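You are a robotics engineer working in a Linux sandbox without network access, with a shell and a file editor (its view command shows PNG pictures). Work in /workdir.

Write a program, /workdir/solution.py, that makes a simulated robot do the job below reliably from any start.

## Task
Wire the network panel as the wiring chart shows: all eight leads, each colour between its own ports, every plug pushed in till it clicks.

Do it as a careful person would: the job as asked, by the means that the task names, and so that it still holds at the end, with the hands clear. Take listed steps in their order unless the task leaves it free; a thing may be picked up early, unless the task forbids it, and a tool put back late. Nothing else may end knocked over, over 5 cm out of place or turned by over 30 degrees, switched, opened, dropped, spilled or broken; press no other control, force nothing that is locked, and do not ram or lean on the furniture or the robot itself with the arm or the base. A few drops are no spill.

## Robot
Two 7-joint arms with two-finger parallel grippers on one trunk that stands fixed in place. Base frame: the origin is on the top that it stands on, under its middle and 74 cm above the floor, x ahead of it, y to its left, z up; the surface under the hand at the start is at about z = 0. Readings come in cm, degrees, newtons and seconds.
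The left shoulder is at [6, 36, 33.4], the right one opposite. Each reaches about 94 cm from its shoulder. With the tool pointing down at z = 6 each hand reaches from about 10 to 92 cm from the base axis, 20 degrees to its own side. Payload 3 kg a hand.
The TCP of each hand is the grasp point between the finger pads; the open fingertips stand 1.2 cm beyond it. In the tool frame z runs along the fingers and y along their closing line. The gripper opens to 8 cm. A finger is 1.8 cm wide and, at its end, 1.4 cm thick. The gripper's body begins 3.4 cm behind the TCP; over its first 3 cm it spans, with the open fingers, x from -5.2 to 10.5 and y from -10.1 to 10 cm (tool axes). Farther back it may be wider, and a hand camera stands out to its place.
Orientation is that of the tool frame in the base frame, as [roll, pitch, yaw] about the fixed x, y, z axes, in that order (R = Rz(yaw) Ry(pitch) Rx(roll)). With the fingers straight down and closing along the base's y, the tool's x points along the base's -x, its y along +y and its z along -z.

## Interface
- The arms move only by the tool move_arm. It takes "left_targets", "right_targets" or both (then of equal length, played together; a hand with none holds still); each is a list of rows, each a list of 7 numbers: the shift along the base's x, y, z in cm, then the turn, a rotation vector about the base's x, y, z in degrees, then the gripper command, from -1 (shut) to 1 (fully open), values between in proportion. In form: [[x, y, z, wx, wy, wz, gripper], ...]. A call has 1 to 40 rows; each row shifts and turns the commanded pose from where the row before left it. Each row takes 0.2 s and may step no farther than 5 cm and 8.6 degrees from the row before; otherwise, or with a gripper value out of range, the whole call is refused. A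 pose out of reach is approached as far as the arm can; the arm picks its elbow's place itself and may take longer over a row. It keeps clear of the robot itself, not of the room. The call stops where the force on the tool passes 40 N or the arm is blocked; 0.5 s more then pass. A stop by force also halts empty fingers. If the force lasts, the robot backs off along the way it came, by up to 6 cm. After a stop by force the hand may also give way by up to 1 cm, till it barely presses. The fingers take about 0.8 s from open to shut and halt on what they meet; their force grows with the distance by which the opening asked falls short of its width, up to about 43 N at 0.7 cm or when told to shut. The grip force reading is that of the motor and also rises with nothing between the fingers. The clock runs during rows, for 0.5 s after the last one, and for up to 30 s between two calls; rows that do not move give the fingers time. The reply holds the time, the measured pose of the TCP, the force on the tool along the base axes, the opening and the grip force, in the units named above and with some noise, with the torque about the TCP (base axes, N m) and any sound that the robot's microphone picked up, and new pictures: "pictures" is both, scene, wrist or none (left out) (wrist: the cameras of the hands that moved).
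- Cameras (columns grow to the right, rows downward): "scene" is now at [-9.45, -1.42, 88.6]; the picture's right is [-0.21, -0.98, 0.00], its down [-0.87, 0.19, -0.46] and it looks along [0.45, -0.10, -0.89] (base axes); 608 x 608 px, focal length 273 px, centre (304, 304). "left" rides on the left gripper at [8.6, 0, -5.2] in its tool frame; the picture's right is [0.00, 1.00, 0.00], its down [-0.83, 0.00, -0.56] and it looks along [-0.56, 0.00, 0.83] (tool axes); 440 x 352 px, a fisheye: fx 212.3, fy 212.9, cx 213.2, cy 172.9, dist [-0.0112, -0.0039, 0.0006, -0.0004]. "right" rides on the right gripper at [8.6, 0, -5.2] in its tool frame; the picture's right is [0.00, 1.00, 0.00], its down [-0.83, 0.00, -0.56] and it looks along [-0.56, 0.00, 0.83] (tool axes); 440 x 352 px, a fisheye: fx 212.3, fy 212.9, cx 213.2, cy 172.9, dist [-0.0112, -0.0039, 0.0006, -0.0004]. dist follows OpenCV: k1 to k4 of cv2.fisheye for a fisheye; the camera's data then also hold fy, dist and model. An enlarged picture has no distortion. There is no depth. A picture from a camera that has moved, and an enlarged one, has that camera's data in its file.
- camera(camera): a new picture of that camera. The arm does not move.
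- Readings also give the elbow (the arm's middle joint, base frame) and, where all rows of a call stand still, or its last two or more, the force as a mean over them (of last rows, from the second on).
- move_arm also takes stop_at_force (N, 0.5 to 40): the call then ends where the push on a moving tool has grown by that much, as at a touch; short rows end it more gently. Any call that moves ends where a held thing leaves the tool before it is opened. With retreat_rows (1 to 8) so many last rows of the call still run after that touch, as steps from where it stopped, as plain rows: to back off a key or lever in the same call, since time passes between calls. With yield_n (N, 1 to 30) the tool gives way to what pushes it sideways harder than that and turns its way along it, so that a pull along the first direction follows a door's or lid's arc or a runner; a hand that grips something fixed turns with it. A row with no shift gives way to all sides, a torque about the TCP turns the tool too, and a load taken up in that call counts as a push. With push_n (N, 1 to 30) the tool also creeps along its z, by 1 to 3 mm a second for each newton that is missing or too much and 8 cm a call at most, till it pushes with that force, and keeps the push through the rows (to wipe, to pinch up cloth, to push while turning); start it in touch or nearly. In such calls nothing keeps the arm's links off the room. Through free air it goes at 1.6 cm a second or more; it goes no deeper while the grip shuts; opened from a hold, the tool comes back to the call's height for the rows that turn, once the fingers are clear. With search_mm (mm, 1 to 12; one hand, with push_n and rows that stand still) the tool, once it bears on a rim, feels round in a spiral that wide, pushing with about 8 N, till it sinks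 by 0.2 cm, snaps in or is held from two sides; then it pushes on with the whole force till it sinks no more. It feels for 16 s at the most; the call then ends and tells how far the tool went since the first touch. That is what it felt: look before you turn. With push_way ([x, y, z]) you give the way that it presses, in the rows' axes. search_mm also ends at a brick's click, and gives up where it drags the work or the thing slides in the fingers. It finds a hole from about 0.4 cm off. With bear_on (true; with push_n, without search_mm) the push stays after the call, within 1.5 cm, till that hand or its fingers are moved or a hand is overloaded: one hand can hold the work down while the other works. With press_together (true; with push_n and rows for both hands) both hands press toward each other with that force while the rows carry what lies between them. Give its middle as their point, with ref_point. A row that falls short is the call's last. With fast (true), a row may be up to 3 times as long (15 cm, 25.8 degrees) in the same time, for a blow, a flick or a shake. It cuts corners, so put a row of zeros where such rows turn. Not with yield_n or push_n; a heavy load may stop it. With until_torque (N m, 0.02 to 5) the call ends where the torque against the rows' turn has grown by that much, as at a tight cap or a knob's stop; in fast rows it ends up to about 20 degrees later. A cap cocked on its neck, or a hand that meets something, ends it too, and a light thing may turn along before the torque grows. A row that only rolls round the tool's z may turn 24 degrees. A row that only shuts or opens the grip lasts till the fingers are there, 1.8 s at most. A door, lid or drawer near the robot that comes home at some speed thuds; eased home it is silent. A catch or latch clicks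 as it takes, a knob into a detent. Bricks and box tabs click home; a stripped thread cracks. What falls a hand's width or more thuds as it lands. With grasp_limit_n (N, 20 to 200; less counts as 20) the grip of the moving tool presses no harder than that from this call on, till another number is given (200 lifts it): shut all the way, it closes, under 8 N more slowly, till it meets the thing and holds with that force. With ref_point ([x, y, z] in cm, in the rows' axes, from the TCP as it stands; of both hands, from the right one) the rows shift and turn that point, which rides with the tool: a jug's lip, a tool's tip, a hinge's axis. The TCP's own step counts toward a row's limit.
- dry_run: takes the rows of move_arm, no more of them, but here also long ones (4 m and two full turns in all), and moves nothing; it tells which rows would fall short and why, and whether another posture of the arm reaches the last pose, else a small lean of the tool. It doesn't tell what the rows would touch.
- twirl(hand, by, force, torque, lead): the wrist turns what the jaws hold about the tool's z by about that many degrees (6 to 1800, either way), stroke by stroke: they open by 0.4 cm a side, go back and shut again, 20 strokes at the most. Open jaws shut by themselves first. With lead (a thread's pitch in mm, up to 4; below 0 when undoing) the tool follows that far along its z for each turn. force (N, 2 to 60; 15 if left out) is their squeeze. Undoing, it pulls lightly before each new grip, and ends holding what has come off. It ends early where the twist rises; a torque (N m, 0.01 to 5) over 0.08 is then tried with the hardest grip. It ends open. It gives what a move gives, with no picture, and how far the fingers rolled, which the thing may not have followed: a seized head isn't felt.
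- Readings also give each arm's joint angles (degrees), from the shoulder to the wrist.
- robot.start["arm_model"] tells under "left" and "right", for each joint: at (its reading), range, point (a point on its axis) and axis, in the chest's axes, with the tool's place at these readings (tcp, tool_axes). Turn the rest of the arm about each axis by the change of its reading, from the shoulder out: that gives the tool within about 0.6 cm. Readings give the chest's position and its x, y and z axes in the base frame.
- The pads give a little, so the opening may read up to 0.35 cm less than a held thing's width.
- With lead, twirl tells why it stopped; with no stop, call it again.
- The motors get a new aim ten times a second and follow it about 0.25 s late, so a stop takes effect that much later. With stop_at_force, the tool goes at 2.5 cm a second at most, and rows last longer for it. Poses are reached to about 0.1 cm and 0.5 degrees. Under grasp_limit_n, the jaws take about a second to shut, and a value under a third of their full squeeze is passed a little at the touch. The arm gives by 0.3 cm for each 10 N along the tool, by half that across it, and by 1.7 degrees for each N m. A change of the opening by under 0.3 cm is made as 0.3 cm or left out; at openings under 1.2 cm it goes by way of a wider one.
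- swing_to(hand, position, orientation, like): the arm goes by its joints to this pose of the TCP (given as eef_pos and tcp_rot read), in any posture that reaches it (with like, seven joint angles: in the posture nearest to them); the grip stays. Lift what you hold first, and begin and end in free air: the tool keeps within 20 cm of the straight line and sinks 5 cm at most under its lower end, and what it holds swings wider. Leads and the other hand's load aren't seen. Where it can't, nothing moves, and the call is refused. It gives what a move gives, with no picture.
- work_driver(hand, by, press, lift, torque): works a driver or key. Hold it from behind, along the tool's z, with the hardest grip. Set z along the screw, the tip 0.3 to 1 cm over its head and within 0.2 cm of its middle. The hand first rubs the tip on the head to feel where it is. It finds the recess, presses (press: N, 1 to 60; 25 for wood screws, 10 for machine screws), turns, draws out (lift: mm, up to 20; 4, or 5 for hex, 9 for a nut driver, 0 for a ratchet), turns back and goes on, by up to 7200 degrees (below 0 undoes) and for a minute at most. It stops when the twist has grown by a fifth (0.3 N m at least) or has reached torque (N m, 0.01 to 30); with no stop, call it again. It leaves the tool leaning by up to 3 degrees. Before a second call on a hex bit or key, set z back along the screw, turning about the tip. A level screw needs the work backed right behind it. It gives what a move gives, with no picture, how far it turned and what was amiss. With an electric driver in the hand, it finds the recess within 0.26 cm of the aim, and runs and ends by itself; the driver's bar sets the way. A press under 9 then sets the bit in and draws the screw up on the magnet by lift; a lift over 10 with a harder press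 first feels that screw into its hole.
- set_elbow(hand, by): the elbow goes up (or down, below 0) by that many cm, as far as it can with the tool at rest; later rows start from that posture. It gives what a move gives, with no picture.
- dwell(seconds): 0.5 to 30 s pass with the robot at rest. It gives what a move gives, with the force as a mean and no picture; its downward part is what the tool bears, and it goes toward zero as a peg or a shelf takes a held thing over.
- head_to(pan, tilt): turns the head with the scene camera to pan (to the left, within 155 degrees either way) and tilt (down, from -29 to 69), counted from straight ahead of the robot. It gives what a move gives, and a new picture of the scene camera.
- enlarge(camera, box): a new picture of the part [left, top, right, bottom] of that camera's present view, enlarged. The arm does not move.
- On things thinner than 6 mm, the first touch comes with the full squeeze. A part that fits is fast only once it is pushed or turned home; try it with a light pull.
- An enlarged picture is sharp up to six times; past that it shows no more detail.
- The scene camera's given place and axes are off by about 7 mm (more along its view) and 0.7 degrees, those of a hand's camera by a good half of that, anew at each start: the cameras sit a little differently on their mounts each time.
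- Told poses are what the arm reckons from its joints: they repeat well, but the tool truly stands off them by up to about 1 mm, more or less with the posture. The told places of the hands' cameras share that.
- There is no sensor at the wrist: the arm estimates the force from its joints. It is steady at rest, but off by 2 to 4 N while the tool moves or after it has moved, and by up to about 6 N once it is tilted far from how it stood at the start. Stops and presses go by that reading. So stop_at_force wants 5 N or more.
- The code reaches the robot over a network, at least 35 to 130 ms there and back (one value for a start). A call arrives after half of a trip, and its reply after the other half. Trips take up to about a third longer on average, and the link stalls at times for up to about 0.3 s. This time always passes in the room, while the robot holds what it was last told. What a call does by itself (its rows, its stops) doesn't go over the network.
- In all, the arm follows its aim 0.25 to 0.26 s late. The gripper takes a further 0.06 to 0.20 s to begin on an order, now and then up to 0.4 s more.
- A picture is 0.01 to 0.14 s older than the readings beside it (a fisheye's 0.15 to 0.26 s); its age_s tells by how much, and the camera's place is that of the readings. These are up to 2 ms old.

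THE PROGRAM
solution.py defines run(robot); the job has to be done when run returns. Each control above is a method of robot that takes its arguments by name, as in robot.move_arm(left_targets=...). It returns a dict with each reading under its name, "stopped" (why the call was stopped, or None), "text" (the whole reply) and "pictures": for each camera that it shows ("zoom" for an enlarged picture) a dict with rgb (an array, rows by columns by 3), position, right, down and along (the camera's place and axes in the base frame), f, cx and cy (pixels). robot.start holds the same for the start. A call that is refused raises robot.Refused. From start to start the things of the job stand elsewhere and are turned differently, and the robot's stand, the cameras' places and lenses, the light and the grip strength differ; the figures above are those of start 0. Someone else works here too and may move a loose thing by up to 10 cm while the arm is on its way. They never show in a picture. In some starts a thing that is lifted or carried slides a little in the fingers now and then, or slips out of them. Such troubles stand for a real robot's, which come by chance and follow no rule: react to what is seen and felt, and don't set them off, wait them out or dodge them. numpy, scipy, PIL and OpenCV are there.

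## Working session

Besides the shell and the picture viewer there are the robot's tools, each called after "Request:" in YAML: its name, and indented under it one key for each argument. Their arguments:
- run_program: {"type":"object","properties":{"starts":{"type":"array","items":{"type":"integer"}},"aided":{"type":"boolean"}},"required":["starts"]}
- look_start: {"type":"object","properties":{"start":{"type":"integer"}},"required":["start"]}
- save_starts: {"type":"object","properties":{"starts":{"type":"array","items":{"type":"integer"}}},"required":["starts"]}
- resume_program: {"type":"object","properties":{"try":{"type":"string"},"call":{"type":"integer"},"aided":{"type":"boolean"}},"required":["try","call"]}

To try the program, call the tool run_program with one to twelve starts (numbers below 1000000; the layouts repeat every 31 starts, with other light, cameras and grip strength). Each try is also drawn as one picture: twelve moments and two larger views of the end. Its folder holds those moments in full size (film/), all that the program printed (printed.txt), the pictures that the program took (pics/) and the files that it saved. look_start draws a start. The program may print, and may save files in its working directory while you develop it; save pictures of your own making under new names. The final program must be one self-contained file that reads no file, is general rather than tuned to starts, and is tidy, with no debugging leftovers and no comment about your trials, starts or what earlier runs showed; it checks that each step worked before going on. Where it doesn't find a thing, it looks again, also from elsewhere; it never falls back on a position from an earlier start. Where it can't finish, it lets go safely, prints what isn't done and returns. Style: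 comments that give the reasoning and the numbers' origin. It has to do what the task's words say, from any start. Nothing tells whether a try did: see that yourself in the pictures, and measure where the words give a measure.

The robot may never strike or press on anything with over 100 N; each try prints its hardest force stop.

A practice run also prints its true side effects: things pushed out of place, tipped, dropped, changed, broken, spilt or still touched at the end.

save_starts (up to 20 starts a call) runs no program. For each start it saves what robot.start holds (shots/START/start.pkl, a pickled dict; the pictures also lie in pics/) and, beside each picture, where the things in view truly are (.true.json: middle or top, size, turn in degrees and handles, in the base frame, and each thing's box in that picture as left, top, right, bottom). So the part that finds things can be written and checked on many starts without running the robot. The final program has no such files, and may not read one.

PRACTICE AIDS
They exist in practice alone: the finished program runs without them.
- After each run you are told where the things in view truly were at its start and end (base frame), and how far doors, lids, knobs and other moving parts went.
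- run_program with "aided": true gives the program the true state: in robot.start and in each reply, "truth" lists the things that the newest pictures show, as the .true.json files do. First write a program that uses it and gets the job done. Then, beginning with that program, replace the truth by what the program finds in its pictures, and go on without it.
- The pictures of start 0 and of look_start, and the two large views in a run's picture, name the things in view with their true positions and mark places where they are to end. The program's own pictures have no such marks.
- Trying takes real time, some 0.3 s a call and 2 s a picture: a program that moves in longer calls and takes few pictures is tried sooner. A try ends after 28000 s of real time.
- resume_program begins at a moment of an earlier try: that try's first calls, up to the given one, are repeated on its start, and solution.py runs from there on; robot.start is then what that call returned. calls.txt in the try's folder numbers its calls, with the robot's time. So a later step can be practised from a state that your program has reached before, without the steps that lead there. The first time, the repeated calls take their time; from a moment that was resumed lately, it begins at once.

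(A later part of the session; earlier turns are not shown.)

```bash
cd /workdir && cat src/d_table.py; cat tmp/dev.py tmp/t12.py tmp/lg.py; nproc; free -g; ls runs/021_start36 | head -20
```

```text
# ---------------------------------------------------------------- seeing what lies on the table

CORD = 0.45  # a cord's thickness
CHART_HALF_WIDTH, CHART_SLOPE = 21.4, 60


class Probe:
    """Takes means of a level picture over boxes, each given in cm from every one of the chosen pixels."""

    def __init__(self, image, chosen, per_cm):
        self.image, self.pixels, self.per_cm = image, np.argwhere(chosen)[:30000], per_cm

    def mean(self, heading, along, across):
        counts = [int(np.clip(abs(b - a) / 0.2, 2, 16)) for a, b in (along, across)]
        u, v = np.meshgrid(*(a + (b - a) * (np.arange(n) + 0.5) / n for (a, b), n in zip((along, across), counts)))
        offsets = np.column_stack([u.ravel(), v.ravel()]) @ about_z(heading)[:2, :2].T * self.per_cm
        rows, columns = (np.float32(self.pixels[:, k, None]) + np.float32(offsets[:, k]) for k in (0, 1))
        return cv2.remap(self.image, columns, rows, cv2.INTER_LINEAR, borderMode=cv2.BORDER_REPLICATE).mean(1)

    def sides(self, heading, along, inner, outer):
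        """The means over a box to the left and its twin to the right."""
        return np.array([self.mean(heading, along, (side * inner, side * outer)) for side in (1, -1)])


def find_chart(view, panel):
    """The frame of the chart's foot, by the lower edge and corners of the pale sheet behind the panel; or None."""
    per_cm, half = 4, CHART_HALF_WIDTH
    grid = level_grid(Pose(panel.p * [1, 1, 0], panel.R), (16.5, 45), (-45, 45), per_cm)
    pale = np.log(view.sample(view.rgb, grid)[..., 2].astype(np.float32) + 20)  # paper has over twice the wood's blue
    probe = Probe(pale, np.roll(pale, -2, 0) - np.roll(pale, 2, 0) > 0.2, per_cm)
    best_score, best = 0.4, None
    for yaw in range(-15, 16) if len(probe.pixels) else ():
        edge = probe.sides(yaw, (0, 0.6), 0, half) - probe.sides(yaw, (-0.6, 0), 0, half)
        corners = probe.sides(yaw, (0, 2), half - 1, half) - probe.sides(yaw, (0, 2), half, half + 1)
        scores = (edge + 0.6 * corners).mean(0)
        if scores.max() > best_score:
            best_score, best = scores.max(), Pose(grid[tuple(probe.pixels[scores.argmax()])], panel.R @ about_z(yaw))
    # A wooden lip hides the foot, which lies 1 cm before the edge that shows.
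    return best and best.nudged([-1.0, 0, 0, 0, 0, 0])


def lying_scores(probe, kind, heading):
    """About 1 on a plug lying with its tip toward `heading`; with no kind, on a stretch of cord that runs that way."""
    if kind is None:  # the fingers need the room on both sides
        halves = [probe.mean(heading, part, (-0.15, 0.15)) for part in ((-1.2, 0), (0, 1.2))]
        return np.min(halves, axis=0) - probe.sides(heading, (-1.2, 1.2), 0.5, 2.2).sum(0)
    half, front = PLUGS[kind][0][1] / 2, BODY_LENGTH / 2
    # A cord, however it lies, leaves one of the body's four quarters empty. Boot and cord tell the rear from the tip.
    body = np.min([probe.sides(heading, part, 0.15, half - 0.05) for part in ((-front, 0), (0, front))], axis=(0, 1))
    beside = probe.sides(heading, (-front - 1.2, front), half + 0.2, half + 0.7).mean(0)
    rear = probe.mean(heading, (-3.2, -front), (-CORD / 2, CORD / 2)) - probe.mean(heading, (front + 0.8, 3.6), (-0.4, 0.4))
    return 0.8 * (body - 1.3 * beside) + 0.2 * rear


def lying_spots(view, colour, kind, grid, allowed):
    """Where on a level grid a plug (or, with no kind, a cord) of that colour lies, best first.

    Each spot is (score, crowding, pose): the second tells how much of the room for the fingers
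    on either side is taken by leads, and the pose has its x along the plug toward the tip."""
    per_cm = round(1 / np.linalg.norm(grid[1, 0] - grid[0, 0]))
    like = view.sample(likeness(view.rgb, colour), grid)
    narrow, wide = (cv2.blur(like, (round(cm * per_cm),) * 2) for cm in (0.9 if kind else 0.3, 5))
    chosen = allowed & (narrow > 0.65) & (wide < 0.55)
    if not chosen.any():
        return []
    probe = Probe(like, chosen, per_cm)
    clutter = Probe(view.sample(np.max([likeness(view.rgb, other) for other in KIND], axis=0), grid), chosen, per_cm)
    headings = np.arange(-180, 180, 6) if kind else np.arange(-90, 90, 6)
    scores = np.array([lying_scores(probe, kind, heading) for heading in headings])
    best, points, spots = scores.max(0), grid[tuple(probe.pixels.T)], []
    while len(spots) < 24 and best.max() > 0.3:
        i = best.argmax()
        heading = headings[scores[:, i].argmax()]
        crowded = clutter.sides(heading, (-1.3, 1.3), 1.0, 2.4)[:, i].sum()
        spots.append((float(best[i]), float(crowded), Pose(points[i], about_z(heading))))
        best[np.linalg.norm(points - points[i], axis=1) < 2.4] = 0
    return spots
import sys, pickle, glob, importlib, numpy as np, cv2
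sys.path.insert(0,'/workdir')
import types
S=types.ModuleType('S'); src=''.join(open(f).read() for f in sorted(glob.glob('/workdir/src/[a-w]_*.py'))); open('/workdir/tmp/lib.py','w').write(src)
sys.path.insert(0,'/workdir/tmp'); import lib as S
from lib import *
def unflat(o):
    if isinstance(o,dict):
        d={k:unflat(v) for k,v in o.items() if k!='_'}
        if '_' in o:
            c=getattr(S,o['_']); x=c.__new__(c); x.__dict__.update(d); return x
        return d
    if isinstance(o,list): return [unflat(v) for v in o]
    return o
def load(f): return unflat(pickle.load(open(f,'rb')))
def tile(ims,cols,cell,out='/workdir/tmp/a.png'):
    o=[]
    for im in ims:
        s=cell/max(im.shape[:2]); im=cv2.resize(im,None,fx=s,fy=s,interpolation=cv2.INTER_AREA if s<1 else cv2.INTER_CUBIC)
        c=np.zeros((cell,cell,3),'u1'); c[:im.shape[0],:im.shape[1]]=im[:cell,:cell]; o.append(c)
    while len(o)%cols: o.append(0*o[0])
    cv2.imwrite(out,np.vstack([np.hstack(o[i:i+cols]) for i in range(0,len(o),cols)])[...,::-1])
def draw(view,kind,plug,half=3.2,size=330,src=None):
    c=view.project(plug.outward([0,0,-1.1])); k=view.f/np.linalg.norm(plug.p-view.camera.p); s=size/(2*half*k)
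    M=np.array([[s,0,size/2-s*c[0]],[0,s,size/2-s*c[1]]]); im=cv2.warpAffine(view.rgb if src is None else src,M,(size,size),flags=cv2.INTER_CUBIC)
    p,n,t=outline(view,kind,plug)
    for q in view.project(plug.outward(p))@M[:,:2].T+M[:,2]: cv2.circle(im,(int(round(q[0])),int(round(q[1]))),0,(255,0,255),2)
    return im
def descr(p):
    z=p.R[:,2]; return f"{p.p.round(2)} axis {np.degrees(z[:2]).round(1)} twist {wrap(heading_of(p.R[:,1]),180):.1f}"
import sys; sys.path.insert(0,'/workdir/tmp')
from dev import *
# usage: run tags(comma) from to cols cell
L=load(f'/workdir/runs/{sys.argv[1]}/log.pkl')['log']; tags=sys.argv[2].split(','); a,b=int(sys.argv[3]),int(sys.argv[4]); ims=[]
for e in L:
    if a<=e['n']<=b and (e['tag'] in tags or tags==['all']):
        v=e['view']; im=v.rgb.copy()
        if e['fits']:
            k,g,p,q=max(e['fits'],key=lambda f:f[3])
            for c in v.project(p.outward(outline(v,k,p)[0])): cv2.circle(im,(int(c[0]),int(c[1])),1,(255,0,255),-1)
        for kind,sp in e.get('spots',[]):
            for sc,_,s in sp[:8]:
                c,d=v.project(np.array([s.p,s.outward([2,0,0])])).astype(int); col=(255,0,255) if kind else (0,255,255)
                cv2.arrowedLine(im,tuple(map(int,c)),tuple(map(int,d)),col,2); cv2.putText(im,f"{sc:.2f}",(int(c[0])+6,int(c[1])),0,.6,col,2)
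        cv2.putText(im,f"c{e['n']} {e['tag']} {e['name']}",(3,28),0,im.shape[0]/650,(255,255,0),2); ims.append(im)
print(len(ims)); tile(ims,int(sys.argv[5]),int(sys.argv[6]),out='/workdir/tmp/'+(sys.argv[7] if len(sys.argv)>7 else 'a')+'.png')
import sys,re
L=open(f'/workdir/runs/{sys.argv[1]}/printed.txt').read().splitlines(); a,b=int(sys.argv[2]),int(sys.argv[3]); c=0; out=[]; cur=''
for l in L:
    m=re.match(r'\[(\d+)s c(\d+)\]\s*(.*)',l)
    if m: c=int(m[2]); t=m[3]
    else: t='!! '+re.sub(r'^\w+ lead: ','',l)[:70]
    if not a<=c<=b or t.startswith(('swing','holds','STOP','calib')) or t.strip()=='text:': continue
    t=re.sub(r'\s+',' ',t).replace('[ ','[').replace(' ]',']').replace('left','L').replace('right','R')
    if t.startswith('=='): t='\n'+f'{m[1]}s '+t if ' L ' in t else t
    elif t.startswith('hang'): t=f'c{c} '+re.sub(r' \[[^\[]*\]$','',t)
    elif t.startswith('press'):
        k=re.match(r'press (\d+) (search)? ?off (\[.*?\]) depth (\S+) \[(\S+) (\S+) (\S+)\] ?(SNAP)?',t); t=f"p{k[1]}{'s' if k[2] else ''} d{k[4]} t{float(k[6]):.0f}{' SNAP'+k[3] if k[8] else ''}"
    elif t.startswith('shut'): continue
    elif t.startswith('text'): t=f'c{c} '+re.sub(r'.*?\(row \d+: ','',t)[:60]
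    elif t.startswith('short'): t=t[:t.index(']')+1] if len(sys.argv)<5 else t
    elif t.startswith('gripped'): t=f'c{c} '+re.sub(r'moved.*?\] ','',t)
    elif t.startswith('grip'): t=re.sub(r'grip (\w) \[(\S+) \S+ (\S+)\]',r'g\1(\2,\3)',t)
    elif t.startswith('!!') or t.startswith('heard'): t=f'c{c} '+t
    out.append(t)
print(' | '.join(out))
2
               total        used        free      shared  buff/cache   available
Mem:               3           0           3           0           0           3
Swap:              0           0           0
calls.txt
film
film.png
log.pkl
pics
printed.txt
solution.py
```

```bash
cd /workdir && python tmp/lg.py 021_start36 0 100000 | cut -c1-4200 | head -60 | cut -c1-3500
```

```text
chart [24.3 3.6 -3.3] 6.6 -1.4 stage [44 29 0] | 
44s == THERMOSTAT USB L usb 7 | == ROUTER USB R usb 6 | c37 gripped L usb lean -25 [57.5 34.4 1.6] 1.51 [(0.99, 0.0)] | c41 the arm would meet the other arm; short by 2.6 cm and 5.0 de | short R [46.5 21.3 31.5] | c41 !! a hand fell short of its aim | c47 the arm would meet the other arm; short by 2.6 cm and 5.0 de | short R [46.5 21.3 31.5] | c47 !! a hand fell short of its aim | c52 the arm would meet the other arm; short by 2.6 cm and 5.0 de | short R [46.5 21.3 31.5] | c52 !! a hand fell short of its aim | laid out | c69 gripped L usb lean 0 [53.4 34.4 1.6] 1.54 [(0.99, 0.0), (0.39, 0.0)] | c76 hang R [-0.3 -0.6 14.7] ax[-1. 4.] hd-98 [0.61] | gR(0.57,-2.47) 0.77 | c88 hang L [-0.2 -0.5 12.7] ax[-6. -10.] hd78 [0.63] | gL(0.47,-2.29) 0.83 | gL(0.21,-2.29) 0.8 | p20 d0.76 t-1 | p28 d0.94 t-1 SNAP[0.14 -0.01] | gR(0.29,-2.38) 0.78 | p20 d-0.13 t-1 | p20s d0.78 t1 SNAP[0.33 0.01] | 
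210s == ROUTER LAN 2 L lan 7 | == LOCK HUB LAN R lan 6 | c119 gripped R lan lean 0 [44. -28.2 1.6] 1.42 [(0.94, 0.0)] | c128 hang L [-0.5 -0.7 12.8] ax[-9. -8.] hd111 [0.49, 0.7] | gL(0.07,-1.93) 0.82 | c137 the arm would meet the other arm; short by 2.5 cm and 5.0 de | short R [46.5 21.3 31.5] | c137 !! a hand fell short of its aim | c146 hang R [-2.1 0.5 12.6] ax[-5. 10.] hd-109 [0.71] | gR(0.61,-2.17) 0.83 | short R [35.9 -15.1 10.8] | short L [33.6 -0.3 16.4] | c153 !! stopped in row 18 (R hand): the held thing L the tool; the comm | c168 hang R [-1.4 0.9 12.1] ax[3. 8.] hd-117 [0.56, 0.54, 0.68] | gR(0.41,-1.96) 0.84 | gR(0.43,-2.01) 0.84 | p20 d0.91 t-1 | p28 d1.3 t-1 SNAP[-0.11 -0.04] | gL(-0.07,-1.92) 0.83 | p20 d1.18 t0 SNAP[-0.06 -0.02] | 
359s == MODEM LAN L lan 7 | == ROUTER WAN R lan 6 | c198 gripped L lan lean 0 [48.2 28. 1.6] 1.42 [(0.96, 0.0)] | c207 hang R [-0.2 -0.4 13.3] ax[-2. 0.] hd-92 [0.51, 0.66] | gR(0.39,-2.01) 0.79 | c219 hang L [-0.3 0.1 13.] ax[-1. -4.] hd84 [0.68] | gL(0.23,-2.23) 0.81 | gR(0.45,-2.03) 0.8 | p20 d1.29 t-2 SNAP[-0.05 0.03] | gL(0.15,-2.22) 0.86 | p20 d0.89 t0 | p28 d1.31 t0 SNAP[-0.01 0.04] | 
448s == ROUTER LAN 1 L lan 7 | == DOORBELL LAN R lan across -84 | c248 gripped R lan lean 0 [54.8 -23.4 1.6] 1.42 [(0.86, 0.0)] | c257 hang L [0. 0.1 13.3] ax[-2. -4.] hd94 [0.32, 0.62] | gL(0.37,-2.1) 0.81 | c266 the arm would meet the other arm; short by 2.5 cm and 5.0 de | short R [46.5 21.3 31.5] | c266 !! a hand fell short of its aim | c276 hang R [-0.4 0.4 13.1] ax[-3. 5.] hd-83 [0.56, 0.51] | c280 !! the fingers closed to 1.44 cm | c293 hang R [-0.7 -0.1 12.9] ax[-2. 5.] hd-78 [0.56, 0.58] | gR(1.05,-2.18) 0.77 | c299 !! the plug sits badly in the fingers | laid out | c319 gripped L lan lean -25 [54.9 34.8 1.5] 1.44 [(1.0, 0.0)] |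 c323 the arm would meet the other arm; short by 2.6 cm and 5.0 de | short R [46.5 21.3 31.5] | c323 !! a hand fell short of its aim | c328 the arm would meet the other arm; short by 2.6 cm and 5.0 de | short R [46.5 21.3 31.5] | c328 !! a hand fell short of its aim | c333 the arm would meet the other arm; short by 2.7 cm and 5.0 de | short R [46.5 21.3 31.5] | c333 !! a hand fell short of its aim | laid out | c341 heard: thud | c350 gripped L lan lean 0 [49.6 57.8 1.6] 1.22 [(0.6, 0.0)] | c353 joint 2, 7 at its end (1 is at the shoulder); short by 0.3 c | short L [44. 35.5 37.] | short R [44. 13. 30.] | c353 !! a hand fell short of its aim | c358 joint 2, 7 at its end (1 is at the shoulder); short by 0.2 c | short L [44. 35.5 37.] | short R [44. 13. 30.] | c358 !! a hand fell short of its aim | c363 joint 2, 7 at its end (1 is at the shoulder); short by 0.1 c | short L [36. 39.4 30.] | c363 !! a hand fell short of its aim | c367 joint 2, 7 at its end (1 is at the shoulder); short by 0.2 c | short L [36. 34.4 30.] | c367 !! a hand fell short of its aim | c370 heard: thud | c371 heard: thud, thud | c371 joint 2, 7 at its end (1 is at the shoulder); short by 0.4 c | short L [46. 52. 32.] | 
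705s == ROUTER LAN 1 L lan 7 | == DOORBELL LAN R lan across -84 | c374 !! no part of the lead lies where it can be gripped | c378 !! no part of the lead lies where it can be gripped | c382 !! no part of the lead lies where it can be gripped | c386 !! no part of the lead lies where it can be gripped | c390 !! no part of the lead lies where it can be gripped | c394 !! no part of the lead lies where it can be gripped | c398 !! no part of the lead lies where it can be gripped | c402 !! no part of the lead lies where it can be gripped | 
721s == ROUTER LAN 1 L lan 7 | == DOORBELL LAN R lan across -84 | c407 !! no part of the lead lies where it can be gripped | c411 !! no part of the lead lies where it can be gripped | c415 !! no part of the lead lies where it can be gripped | c419 !! no part of the lead lies where it can be gripped | c423 !! no part of the lead lies where it can be gripped | c427 !! no part of the lead lies where it can be gripped | c431 !! no part of the lead lies where it can be gripped | c435 !! no part of the lead lies where it can be gripped | 
737s == SUPPLY B L power 7 | == ROUTER POWER R power 6 | c448 gripped R power lean 0 [55.6 -31.8 1.5] 1.06 [(0.79, 0.0)] | c459 hang L [0.1 -0.2 12.7] ax[-1. -3.] hd88 [0.39, 0.37, 0.36] | gL(0.17,-2.04) 0.78 | c468 the arm would meet the other arm; short by 3.7 cm and 7.0 de | short R [46.5 21.3 31.5] | c468 !! a hand fell short of its aim | c479 hang R [-0.4 0.4 12.9] ax[-5. 6.] hd-79 [0.48, 0.41] | gR(0.11,-1.91) 0.81 | gR(0.13,-1.9) 0.74 | p20 d0.01 t0 | p20s d0.33 t0 | p28 d0.43 t0 | gR(0.01,-1.9) 0.77 | p20 d0.03 t3 | p20s d0.24 t3 | p28 d0.32 t3 | gR(0.17,-1.88) 0.76 | p20 d0.02 t-3 | p20s d0.44 t-4 | p28 d0.89 t-4 SNAP[-0.58 -0.08] | gL(-0.09,-2.02) 0.81 | p20 d0.88 t0 SNAP[-0.07 -0.01] | 
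892s == SUPPLY C L power 7 | == LOCK HUB POWER R power 6 | c521 gripped L power lean 0 [47.4 39.6 1.6] 1.06 [(0.87, 0.0)] | no reach <genexpr> {'L': [40.0, 41.0, 42.0]} | c533 hang R [-0.2 -0.3 13.2] ax[-2. 4.] hd-85 [0.22, 0.53, 0.52] | gR(0.19,-1.87) 0.82 | c538 !! no plug was seen hanging still | c565 !! no plug was seen hanging still | c595 hang L [-0.4 0. 13.5] ax[-4. -2.] hd83 [0.31, 0.33] | gL(0.57,-2.93) 0.8 | c600 !! the plug sits badly in the fingers | c608 the arm is stretched; short by 1.7 cm and 0.0 degrees) | short R [44. 23.5 42.] | c608 !! a hand fell short of its aim | c611 the arm is stretched; short by 0.6 cm and 0.0 degrees) | short R [43.8 23.3 42.] | c611 !! a hand fell short of its aim | c614 the arm is stretched; short by 0.5 cm and 0.0 degrees) | short R [43.8 23.1 42.] | c614 !! a hand fell short of its aim | c617 the arm is stretched; short by 0.4 cm and 0.0 degrees) | short R [43.7 23. 42.] | c617 !! a hand fell short of its aim | c620 the arm is stretched; short by 0.4 cm and 0.0 degrees) | short R [43.6 22.9 42.] | c620 !! a hand fell short of its aim | c623 the arm is stretched; short by 0.3 cm and 0.0 degrees) | short R [43.5 22.7 42.] | c623 !! a hand fell short of its aim | laid out | 
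1040s == SUPPLY C L power 7 | == LOCK HUB POWER R power 6 | c639 gripped R power lean 0 [40.8 -43.1 1.5] 1.06 [(0.8, 0.0)] | no reach <genexpr> {'R': [33.0, -41.0, 42.0]} | c640 !! no plug was seen hanging still | c662 !! no plug was seen hanging still | c685 !! no plug was seen hanging still | laid out | c715 gripped R power lean 0 [52.9 -30.8 1.6] 1.06 [(0.94, 0.0)] | c715 !! no plug was seen hanging still | c735 !! no plug was seen hanging still | c758 !! no plug was seen hanging still | laid out | c793 gripped R power lean 0 [48. -26. 1.6] 1.06 [(0.92, 0.0)] | c793 !! no plug was seen hanging still | c813 !! no plug was seen hanging still | laid out | 
1282s == SUPPLY C L power 7 | == LOCK HUB POWER R power 6 | c845 gripped R power lean 0 [53.4 -25.4 1.6] 1.06 [(0.95, 0.0)] | c845 !! no plug was seen hanging still | c871 hang L [-3.4 -1.8 14.5] ax[-7. -6.] hd80 [0.53, 0.48] | gL(0.49,-2.22) 0.83 | c885 hang R [-0.3 0.1 12.8] ax[-11. 9.] hd-116 [0.46, 0.43] | gR(0.35,-2.14) 0.79 | gR(0.21,-2.11) 0.81 | p20 d0.93 t-1 SNAP[0.01 -0.03] | gL(0.27,-2.22) 0.79 | p20 d0.55 t-2 | p28 d0.92 t-1 SNAP[0.02 0.] | 
1383s == MODEM POWER L power 7 | == SUPPLY A R power 6 | c914 gripped L power lean 0 [36. 45.6 1.5] 1.06 [(0.81, 0.0)] | no reach <genexpr> {'L': [29.0, 42.0, 42.0]} | c924 hang R [-0.9 -0.1 13.6] ax[1. -5.] hd-89 [0.21, 0.66] | gR(0.49,-1.96) 0.78 | short L [44. 34. 18.] | short R [44. 23.5 34.] | c930 !! stopped in row 8 (L hand): the arm was blocked (arm near the other  | c941 hang L [-0.3 -0.8 13.5] ax[-5. -2.] hd95 [0.47, 0.5] | gL(0.05,-1.71) 0.8 | gL(-0.11,-1.72) 0.8 | p20 d0.6 t-0 | p28 d0.98 t-1 SNAP[-0.08 0.04] | gR(0.27,-1.93) 0.8 | p20 d0.93 t-0 SNAP[-0.08 0.01] | 
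1477s == SUPPLY D L power 7 | == DOORBELL POWER R power -49 | c971 gripped R power lean 0 [52.9 -42.1 1.5] 1.08 [(0.85, 0.0), (0.36, 0.0)] | c982 hang L [1.6 -0.9 15.] ax[1. -6.] hd85 [0.31, 0.44, 0.42] | gL(0.37,-2.03) 0.77 | c991 the arm would meet the other arm; short by 0.9 cm and 2.0 de | short R [46.5 21.3 31.5] | c991 !! a hand fell short of its aim | c1002 hang R [-0.4 0.4 13.2] ax[-4. 15.] hd-78 [0.48, 0.52] | gR(0.13,-1.91) 0.8 | gR(0.23,-1.9) 0.84 | p20 d0.91 t-0 SNAP[-0.17 -0.03] | gL(0.15,-2.) 0.8 | p20 d0.56 t-0 | p28 d0.96 t-0 SNAP[-0.14 0.02] | c1020 !! not plugged in: DOORBELL LAN, ROUTER LAN 1 | wall 3661 {'move_arm': 2907, 'enlarge': 420, 'swing_to': 125, 'dwell': 93}
```

```bash
cd /workdir && python tmp/lg.py 021_start38 0 100000 | cut -c1-2200 | head -30
```

```text
chart [21. -1.8 -3.4] 7.0 -2.0 stage [44. 16. 0.] | 
43s == THERMOSTAT USB L usb 7 | == ROUTER USB R usb 7 | c36 gripped L usb lean 0 [42.8 17.5 1.6] 1.5 [(0.95, 0.0)] | c45 hang R [-0.3 -0.6 12.9] ax[-2. 2.] hd-95 [0.32, 0.82] | gR(0.17,-1.87) 0.78 | c51 the arm would meet the other arm; sh | short L [44. 21. 18.] | short R [44. 10.5 34.] | c51 !! stopped in row 6 (L hand): the arm was blocked (arm near the other  | c54 the arm would meet the other arm; sh | short L [44. 21. 18.] | short R [44. 10.5 34.] | c54 !! stopped in row 8 (L hand): the arm was blocked (arm near the other  | short L [44. 21. 18.] | short R [44. 10.5 34.] | c57 !! stopped in row 8 (L hand): the arm was blocked (arm near the other  | short L [44. 21. 18.] | short R [44. 10.5 34.] | c60 !! stopped in row 7 (L hand): the arm was blocked (arm near the other  | short L [44. 21. 18.] | short R [44. 10.5 34.] | c63 !! stopped in row 6 (L hand): the arm was blocked (arm near the other  | short L [44. 21. 18.] | short R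 [44. 10.5 34.] | c66 !! stopped in row 7 (L hand): the arm was blocked (arm near the other  | short L [44. 21. 18.] | short R [44. 10.5 34.] | c69 !! stopped in row 7 (L hand): the arm was blocked (arm near the other  | short L [44. 21. 18.] | short R [44. 10.5 34.] | c72 !! stopped in row 7 (L hand): the arm was blocked (arm near the other  | short L [44. 21. 18.] | short R [44. 10.5 34.] | c75 !! stopped in row 7 (L hand): the arm was blocked (arm near the other  | short L [44. 21. 18.] | short R [44. 10.5 34.] | c78 !! stopped in row 7 (L hand): the arm was blocked (arm near the other  | c84 heard: thud, thud | 
125s == THERMOSTAT USB L usb 7 | == ROUTER USB R usb 7 | c94 gripped L usb lean 0 [42.8 18. 1.6] 1.52 [(0.97, 0.04), (0.38, 0.08)] | c105 hang R [0.2 0.1 16.4] ax[3. 4.] hd-116 [0.35, 0.33, 0.32] | gR(1.41,-2.74) 0.64 | c111 !! the plug sits badly in the fingers | c120 hang L [-0.7 -1.9 13.7] ax[-6. -17.] hd81 [0.62] | gL(0.11,-2.05) 0.83 | c134 hang R [-0.4 0.8 13.5] ax[7. 25.] hd-88 [0.34, 0.35] | gR(0.79,-1.87) 0.71 | gL(0.47,-2.05) 0.81 | p20 d0.42 t-1 | p28 d0.84 t-1 SNAP[0.07 -0.] | gR(1.47,-2.02) 0.76 | c150 !! the plug sits badly in the fingers | c157 heard: pop | unplugged | c180 hang R [1.2 1.2 14.] ax[6. 32.] hd-86 [0.37, 0.37] | gR(0.47,-2.07) 0.76 | short L [30.6 0.7 10.3] | short R [32.2 -14.2 16.4] | c187 !! stopped in row 11 (L hand): the held thing L the tool; the comma | c210 hang L [-0. -1.1 13.2] ax[-3. -27.] hd57 [0.7] | c214 !! the fingers closed to 1.7 cm | c240 hang L [-0.1 -1.4 13.2] ax[13. -24.] hd90 [0.5, 0.7] | gL(0.21,-2.13) 0.81 | gL(0.27,-2.15) 0.8 | p20 d0.08 t-0 | p20s d0.88 t0 SNAP[0.05 -0.03] | gR(0.25,-2.) 0.84 | p20 d-0.0 t-1 | p20s d0.2 t2 | gR(0.37,-1.96) 0.84 | p20 d-0.05 t3 | p20s d0.41 t5 | p28 d0.66 t4 | gR(0.33,-1.96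) 0.84 | p20 d0.25 t-3 | p20s d0.18 t-3 | gR(0.37,-1.97) 0.84 | p20 d0.84 t5 SNAP[0.01 0.03] | c276 !! the plug has come out of THERMOSTAT USB | 
432s == THERMOSTAT USB L usb 7 | == ROUTER USB R usb 7 | c281 heard: pop | unplugged | c282 heard: pop | c291 hang L [-0. -2.3 10.7] ax[-11. -19.] hd29 [0.56, 0.46, 0.82] | c294 joint 6 at its end (1 is at the shoulder); short by 1.5 cm a | short L [43.5 14.5 12.4] | c294 !! a hand fell short of its aim | c297 joint 4 at its end (1 is at the shoulder); short by 0.6 cm a | short L [46. 52. 32.] | c298 joint 4 at its end (1 is at the shoulder); short by 3.3 cm a | short L [37.9 22.6 30.] | c304 hang L [0. -2.5 10.5] ax[-11. -18.] hd28 [0.77] | c307 joint 6 at its end (1 is at the shoulder); short by 1.3 cm a | short L [43.6 14.3 12.2] | c307 !! a hand fell short of its aim | c310 joint 4 at its end (1 is at the shoulder); short by 2.3 cm a | short L [46. 52. 32.] | c317 hang L [0. -2.4 10.6] ax[-11. -18.] hd29 [0.79] | c320 joint 6 at its end (1 is at the shoulder); short by 1.5 cm a | short L [43.6 14.4 12.3] | c320 !! a hand fell short of its aim | c323 joint 4 at its end (1 is at the shoulder); short by 3.1 cm a | short L [46. 52. 32.] | c324 joint 4 at its end (1 is at the shoulder); short by 2.2 cm a | short L [38.2 22.5 30.] | laid out | short R [38.4 -46.6 1.6] | c338 !! the fingers came down on something | short R [44.5 -38.8 1.4] | c348 !! the fingers came down on something | c360 gripped R None lean 0 [38.2 -44.1 1.4] 0.43 [(1.0, 0.03), (1.0, 0.01)] | c362 heard: thud | short R [38.2 -44.1 42.] | c362 !! stopped in row 11 (R hand): the held thing L the tool; the comm | c367 !! the fingers closed to 1.73 cm | c380 !! the fingers closed to 0.9 cm | 
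636s == ROUTER LAN 2 L lan 7 | == LOCK HUB LAN R lan 7 | c401 gripped R lan lean 0 [35.1 -41.3 1.6] 1.41 [(0.91, 0.46)] | c410 hang L [-0.4 0.9 13.1] ax[0. -2.] hd123 [0.37, 0.61] | gL(0.35,-3.28) 0.6 | c416 !! the plug sits badly in the fingers | c427 hang R [-0.8 1.7 11.9] ax[-1. 9.] hd-88 [0.55, 0.51] | gR(0.15,-1.98) 0.83 | c441 hang L [0.6 -0.6 13.4] ax[1. -30.] hd99 [0.37, 0.57] | gL(0.15,-1.75) 0.81 | gR(0.19,-1.99) 0.83 | p20 d1.35 t-0 SNAP[-0.12 0.08] | gL(0.41,-1.78) 0.85 | p20 d0.82 t-1 | p28 d1.31 t-2 SNAP[-0.24 -0.01] | 
760s == MODEM LAN L lan 7 | == ROUTER WAN R lan 7 | c471 gripped L lan lean 0 [51.2 11.4 1.6] 1.41 [(0.96, 0.0)] | c480 hang R [-0.1 -0.7 13.3] ax[-2. 2.] hd-94 [0.58, 0.79] | gR(0.45,-2.04) 0.83 | c486 the arm would meet the other arm; sh | short L [44. 21. 18.] | short R [44. 10.5 34.] | c486 !! stopped in row 6 (L hand): the arm was blocked (arm near the other  | c489 the arm would meet the other arm; sh | short L [44. 21. 18.] | short R [44. 10.5 34.] | c489 !! stopped in row 8 (L hand): the arm was blocked (arm near the other  | c492 the arm would meet the other arm; sh | short L [44. 21. 18.] | short R [44. 10.5 34.] | c492 !! stopped in row 8 (L hand): the arm was blocked (arm near the other  | short L [44. 21. 18.] | short R [44. 10.5 34.] | c495 !! stopped in row 8 (L hand): the arm was blocked (arm near the other  | short L [44. 21. 18.] | short R [44. 10.5 34.] | c498 !! stopped in row 7 (L hand): the arm was blocked (arm near the other  | short L [44. 21. 18.] | short R [44. 10.5 34.] | c501 !! stopped in row 7 (L hand): the arm was blocked (arm near the other  | short L [44. 21. 18.] | short R [44. 10.5 34.] | c504 !! stopped in row 6 (L hand): the arm was blocked (arm near the other  | short L [44. 21. 18.] | short R [44. 10.5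 34.] | c507 !! stopped in row 7 (L hand): the arm was blocked (arm near the other  | short L [44. 21. 18.] | short R [44. 10.5 34.] | c510 !! stopped in row 6 (L hand): the arm was blocked (arm near the other  | short L [44. 21. 18.] | short R [44. 10.5 34.] | c513 !! stopped in row 6 (L hand): the arm was blocked (arm near the other  | c519 heard: thud | 
840s == MODEM LAN L lan 7 | == ROUTER WAN R lan 7 | c529 gripped L lan lean 0 [50.2 17.7 1.6] 1.22 [(0.98, 0.0)] | c550 hang R [1.5 0.3 16.1] ax[35. 5.] hd-174 [0.7] | c554 !! the fingers closed to 0.0 cm | c578 hang R [1. 1.3 15.6] ax[36. -2.] hd175 [0.77] | c582 !! the fingers closed to 0.0 cm | c607 hang R [0.9 1.7 15.7] ax[36. -2.] hd-6 [0.67] | c611 !! the fingers closed to 0.0 cm | laid out | c630 gripped L lan lean 0 [53.6 28.2 1.6] 1.41 [(0.97, 0.0), (0.32, 0.83)] | c653 hang R [-1.9 2.1 14.7] ax[31. 9.] hd7 [0.55, 0.57] | c657 !! the fingers closed to 0.0 cm | c670 hang R [-2.1 1.9 14.5] ax[28. 8.] hd-177 [0.41, 0.44] | c674 !! the fingers closed to 0.0 cm | c698 hang R [-1.7 1.9 14.4] ax[34. 8.] hd-172 [0.66] | c702 !! the fingers closed to 0.0 cm | laid out | c722 gripped L lan lean 0 [47.1 24.5 1.7] 1.44 [(1.0, 0.02), (0.38, 0.15)] | c735 hang R [-2. 2.7 16.7] ax[21. 11.] hd-99 [0.22, 0.28, 0.29, 0.31] | c738 !! the fingers closed to 1.23 cm | c751 hang R [-1.8 2.8 16.4] ax[22. 9.] hd-98 [0.28, 0.34] | c754 !! the fingers closed to 1.23 cm | laid out | 
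1245s == MODEM LAN L lan 7 | == ROUTER WAN R lan 7 | c775 gripped L lan lean 0 [49.2 20.7 1.6] 1.42 [(0.97, 0.05)] | c786 hang R [3.8 2.2 14.5] ax[25. 4.] hd-179 [0.38, 0.51, 0.49] | c790 !! the fingers closed to 0.0 cm | c803 hang R [3.2 2.2 14.2] ax[24. 4.] hd-178 [0.48, 0.44] | c807 !! the fingers closed to 0.0 cm | c819 hang R [2.8 2. 14.1] ax[24. 3.] hd-176 [0.42, 0.45] | c823 !! the fingers closed to 0.0 cm | laid out | c835 !! the fingers closed to 1.82 cm | c855 gripped L lan lean 0 [56.5 27.6 1.6] 1.42 [(0.94, 0.02)] | c864 hang R [2.6 2.7 16.2] ax[26. 4.] hd-178 [0.54, 0.54] | c868 !! the fingers closed to 0.0 cm | c878 hang R [2.3 2.3 16.] ax[27. 4.] hd-178 [0.64] | c882 !! the fingers closed to 0.0 cm | c893 hang R [2.1 2.6 15.9] ax[28. 4.] hd-180 [0.63] | c897 !! the fingers closed to 0.0 cm | laid out | c916 gripped L lan lean 0 [34.9 24. 1.6] 1.23 [(0.98, 0.37)] | c937 hang R [-1.4 1.7 17.1] ax[30. 15.] hd-162 [0.67] | c941 !! the fingers closed to 0.0 cm | laid out | 
1600s == ROUTER LAN 1 L lan 7 | == DOORBELL LAN R lan across -83 | c961 gripped R lan lean 0 [46.4 -37.9 1.6] 1.41 [(0.88, 0.0)] | no reach <genexpr> {'R': [38.0, -37.0, 42.0]} | c973 hang L [0. 0.1 13.4] ax[-2. -3.] hd95 [0.3, 0.56, 0.68] | gL(0.03,-2.06) 0.82 | c987 hang R [-0.4 0.7 13.3] ax[-0. 14.] hd-174 [0.57, 0.55] | c990 !! the fingers closed to 1.46 cm | c1003 hang R [-0.2 0.3 13.1] ax[-0. 9.] hd-83 [0.57, 0.55] | c1007 !! the fingers closed to 1.44 cm | c1018 hang R [-0.7 0.1 13.1] ax[2. 15.] hd-173 [0.6] | c1021 !! the fingers closed to 1.44 cm | laid out | c1040 gripped L lan lean 0 [54.5 17.5 1.6] 1.22 [(0.98, 0.1)] | c1049 hang R [-3.1 1.7 15.2] ax[-6. 16.] hd-67 [0.5, 0.53] | gR(0.29,-2.09) 0.81 | c1064 hang L [-3.2 -0.7 13.2] ax[-18. -7.] hd136 [0.35, 0.31] | c1068 !! the fingers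 closed to 1.22 cm | c1081 hang L [-2.6 -1.1 12.9] ax[-17. -15.] hd44 [0.41, 0.44] | gL(0.03,-2.2) 0.81 | gL(0.19,-2.23) 0.87 | p20 d0.86 t-1 | p28 d1.33 t-0 SNAP[-0.09 0.06] | gR(0.19,-2.1) 0.81 | p20 d0.02 t0 | p20s d0.81 t-1 | p28 d1.03 t-2 | gR(0.25,-2.11) 0.81 | p20 d0.09 t3 | p20s d0.62 t2 | p28 d0.66 t2 | gR(0.27,-2.1) 0.8 | p20 d-0.02 t-3 | p20s d0.91 t-2 | p28 d1.32 t-3 SNAP[0.02 0.59] | 
1912s == SUPPLY B L power 62 | == ROUTER POWER R power 7 | c1125 gripped R power lean 0 [58. -54. 1.6] 1.04 [(0.84, 0.0)] | c1136 hang L [0.5 1. 13.3] ax[-1. -1.] hd89 [0.29, 0.31, 0.35] | gL(0.45,-1.97) 0.79 | c1150 hang R [-0.3 0. 12.9] ax[-1. 4.] hd-84 [0.5, 0.47] | gR(0.13,-2.19) 0.71 | gR(-0.03,-2.17) 0.79 | p20 d-0.0 t0 | p20s d0.94 t-1 SNAP[-0.53 0.1] | gL(0.23,-1.92) 0.77 | p20 d-0.02 t-0 | p20s d0.93 t0 SNAP[-0.29 -0.17] | 
2009s == SUPPLY C L power 62 | == LOCK HUB POWER R power 7 | c1180 gripped R power lean 0 [46.7 -53.2 1.7] 1.02 [(0.71, 0.01)] | c1180 !! no plug was seen hanging still | c1207 hang L [0.3 0.7 13.1] ax[-2. -0.] hd96 [0.4, 0.38] | gL(0.59,-2.01) 0.75 | c1216 the arm would meet the other arm; short by 1.4 cm and 3.0 de | short R [46.5 8.4 31.5] | c1216 !! a hand fell short of its aim | c1227 hang R [-0.4 0.1 12.9] ax[-4. 5.] hd-83 [0.47, 0.47] | gR(0.21,-1.87) 0.77 | gR(0.11,-1.88) 0.73 | p20 d0.11 t-0 | p20s d0.98 t-0 SNAP[-0.73 0.07] | gL(0.33,-2.) 0.78 | p20 d-0.01 t0 | p20s d0.72 t0 | p28 d0.95 t0 SNAP[-0.42 -0.2] | 
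2156s == MODEM POWER L power 7 | == SUPPLY A R power -48 | c1259 gripped L power lean 0 [51.4 26. 1.6] 1.04 [(0.8, 0.0)] | c1270 hang R [-0.4 -0.4 13.] ax[-3. 2.] hd-100 [0.22, 0.51, 0.56] | gR(0.49,-2.03) 0.78 | c1284 hang L [-0.7 -0.2 13.1] ax[-7. -3.] hd84 [0.45, 0.43] | gL(1.05,-2.35) 0.8 | c1289 !! the plug sits badly in the fingers | c1302 hang L [-0.7 -0.3 13.3] ax[-2. -3.] hd86 [0.47, 0.48, 0.45] | gL(0.45,-2.12) 0.78 | gL(0.33,-2.05) 0.8 | p20 d-0.03 t-1 | p20s d0.93 t-2 SNAP[-0.42 0.26] | gR(0.45,-2.04) 0.79 | p20 d0.04 t-0 | p20s d0.52 t1 | p28 d0.99 t1 SNAP[-0.15 0.48] | 
2279s == SUPPLY D L power 62 | == DOORBELL POWER R power -48 | c1340 the arm would meet the robot's body; short by 2.1 cm and 0.0 | short R [18.7 23. 4.2] | c1340 !! a hand fell short of its aim | short L [40.7 21.2 1.4] | c1350 !! the fingers came down on something | c1353 !! it does not lie where it seemed to | c1362 !! no part of the lead lies where it can be gripped | c1374 gripped L power lean 0 [43.5 21.6 1.6] 1.04 [(0.77, 0.01)] | c1385 hang R [-0.3 -0.2 13.2] ax[-2. 3.] hd-84 [0.2, 0.55, 0.56] | gR(0.85,-2.14) 0.73 | c1390 !! the plug sits badly in the fingers | c1401 hang L [-0.3 -0.3 13.1] ax[-3. -4.] hd93 [0.45, 0.47] | gL(0.43,-2.3) 0.74 | c1406 !! no plug was seen hanging still | c1432 !! no plug was seen hanging still | c1456 !! no plug was seen hanging still | laid out | 
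2475s == SUPPLY D L power 62 | == DOORBELL POWER R power -48 | c1495 gripped L power lean 0 [54.8 18.8 1.6] 1.06 [(0.8, 0.0)] | c1514 hang R [-2.7 1.4 14.8] ax[-8. 35.] hd-84 [0.45, 0.23, 0.33] | gR(0.15,-2.93) 0.76 | c1519 !! the plug sits badly in the fingers | c1544 hang L [-1.5 -1.6 12.4] ax[-5. -24.] hd86 [0.23, 0.28, 0.29, 0.46, 0.47] | gL(0.31,-1.8) 0.77 | c1568 hang R [-1. -0.3 15.2] ax[3. 34.] hd-108 [0.29, 0.27, 0.32] | c1571 !! the fingers closed to 0.46 cm | c1592 hang R [-1.3 -0.3 15.] ax[8. 30.] hd-101 [0.31, 0.31] | c1595 !! the fingers closed to 0.46 cm | c1601 !! no plug was seen hanging still | laid out | c1631 !! it does not lie where it seemed to | short L [32.4 22.9 1.6] | c1646 !! the fingers came down on something | short R [69.8 -78.3 10.] | c1654 !! stopped in row 13 (R hand): the force on the tool passed its limit | c1657 !! no part of the lead lies where it can be gripped | 
2697s == SUPPLY D L power 62 | == DOORBELL POWER R power -48 | c1662 !! it does not lie where it seemed to | short L [32.4 22.7 1.6] | c1677 !! the fingers came down on something | c1681 !! no part of the lead lies where it can be gripped | c1685 !! it does not lie where it seemed to | short L [32.4 22.8 1.6] | c1700 !! the fingers came down on something | c1704 !! no part of the lead lies where it can be gripped | c1716 gripped L power lean 0 [53.4 19.8 1.6] 1.06 [(0.65, 0.0)] | c1741 hang R [-3.6 1.3 17.2] ax[-9. 35.] hd-76 [0.25, 0.29, 0.31] | gR(0.25,-3.03) 0.76 | c1746 !! the plug sits badly in the fingers | c1769 hang L [-1.4 -1.8 12.6] ax[-2. -32.] hd93 [0.23, 0.3, 0.44, 0.47] | gL(0.45,-2.14) 0.76 | c1791 hang R [-1.1 0.4 14.4] ax[-11. 34.] hd-76 [0.29, 0.33] | gR(0.57,-3.29) 0.69 | c1796 !! the plug sits badly in the fingers | laid out | c1808 !! not plugged in: MODEM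 LAN, SUPPLY D, DOORBELL POWER, THERMOSTAT USB, R | wall 6716 {'move_arm': 5420, 'enlarge': 733, 'swing_to': 191, 'dwell': 179}
```

```bash
cd /workdir && python tmp/t12.py 021_start36 watch,see_hanging 540 700 6 260 a
```

```text
53
```

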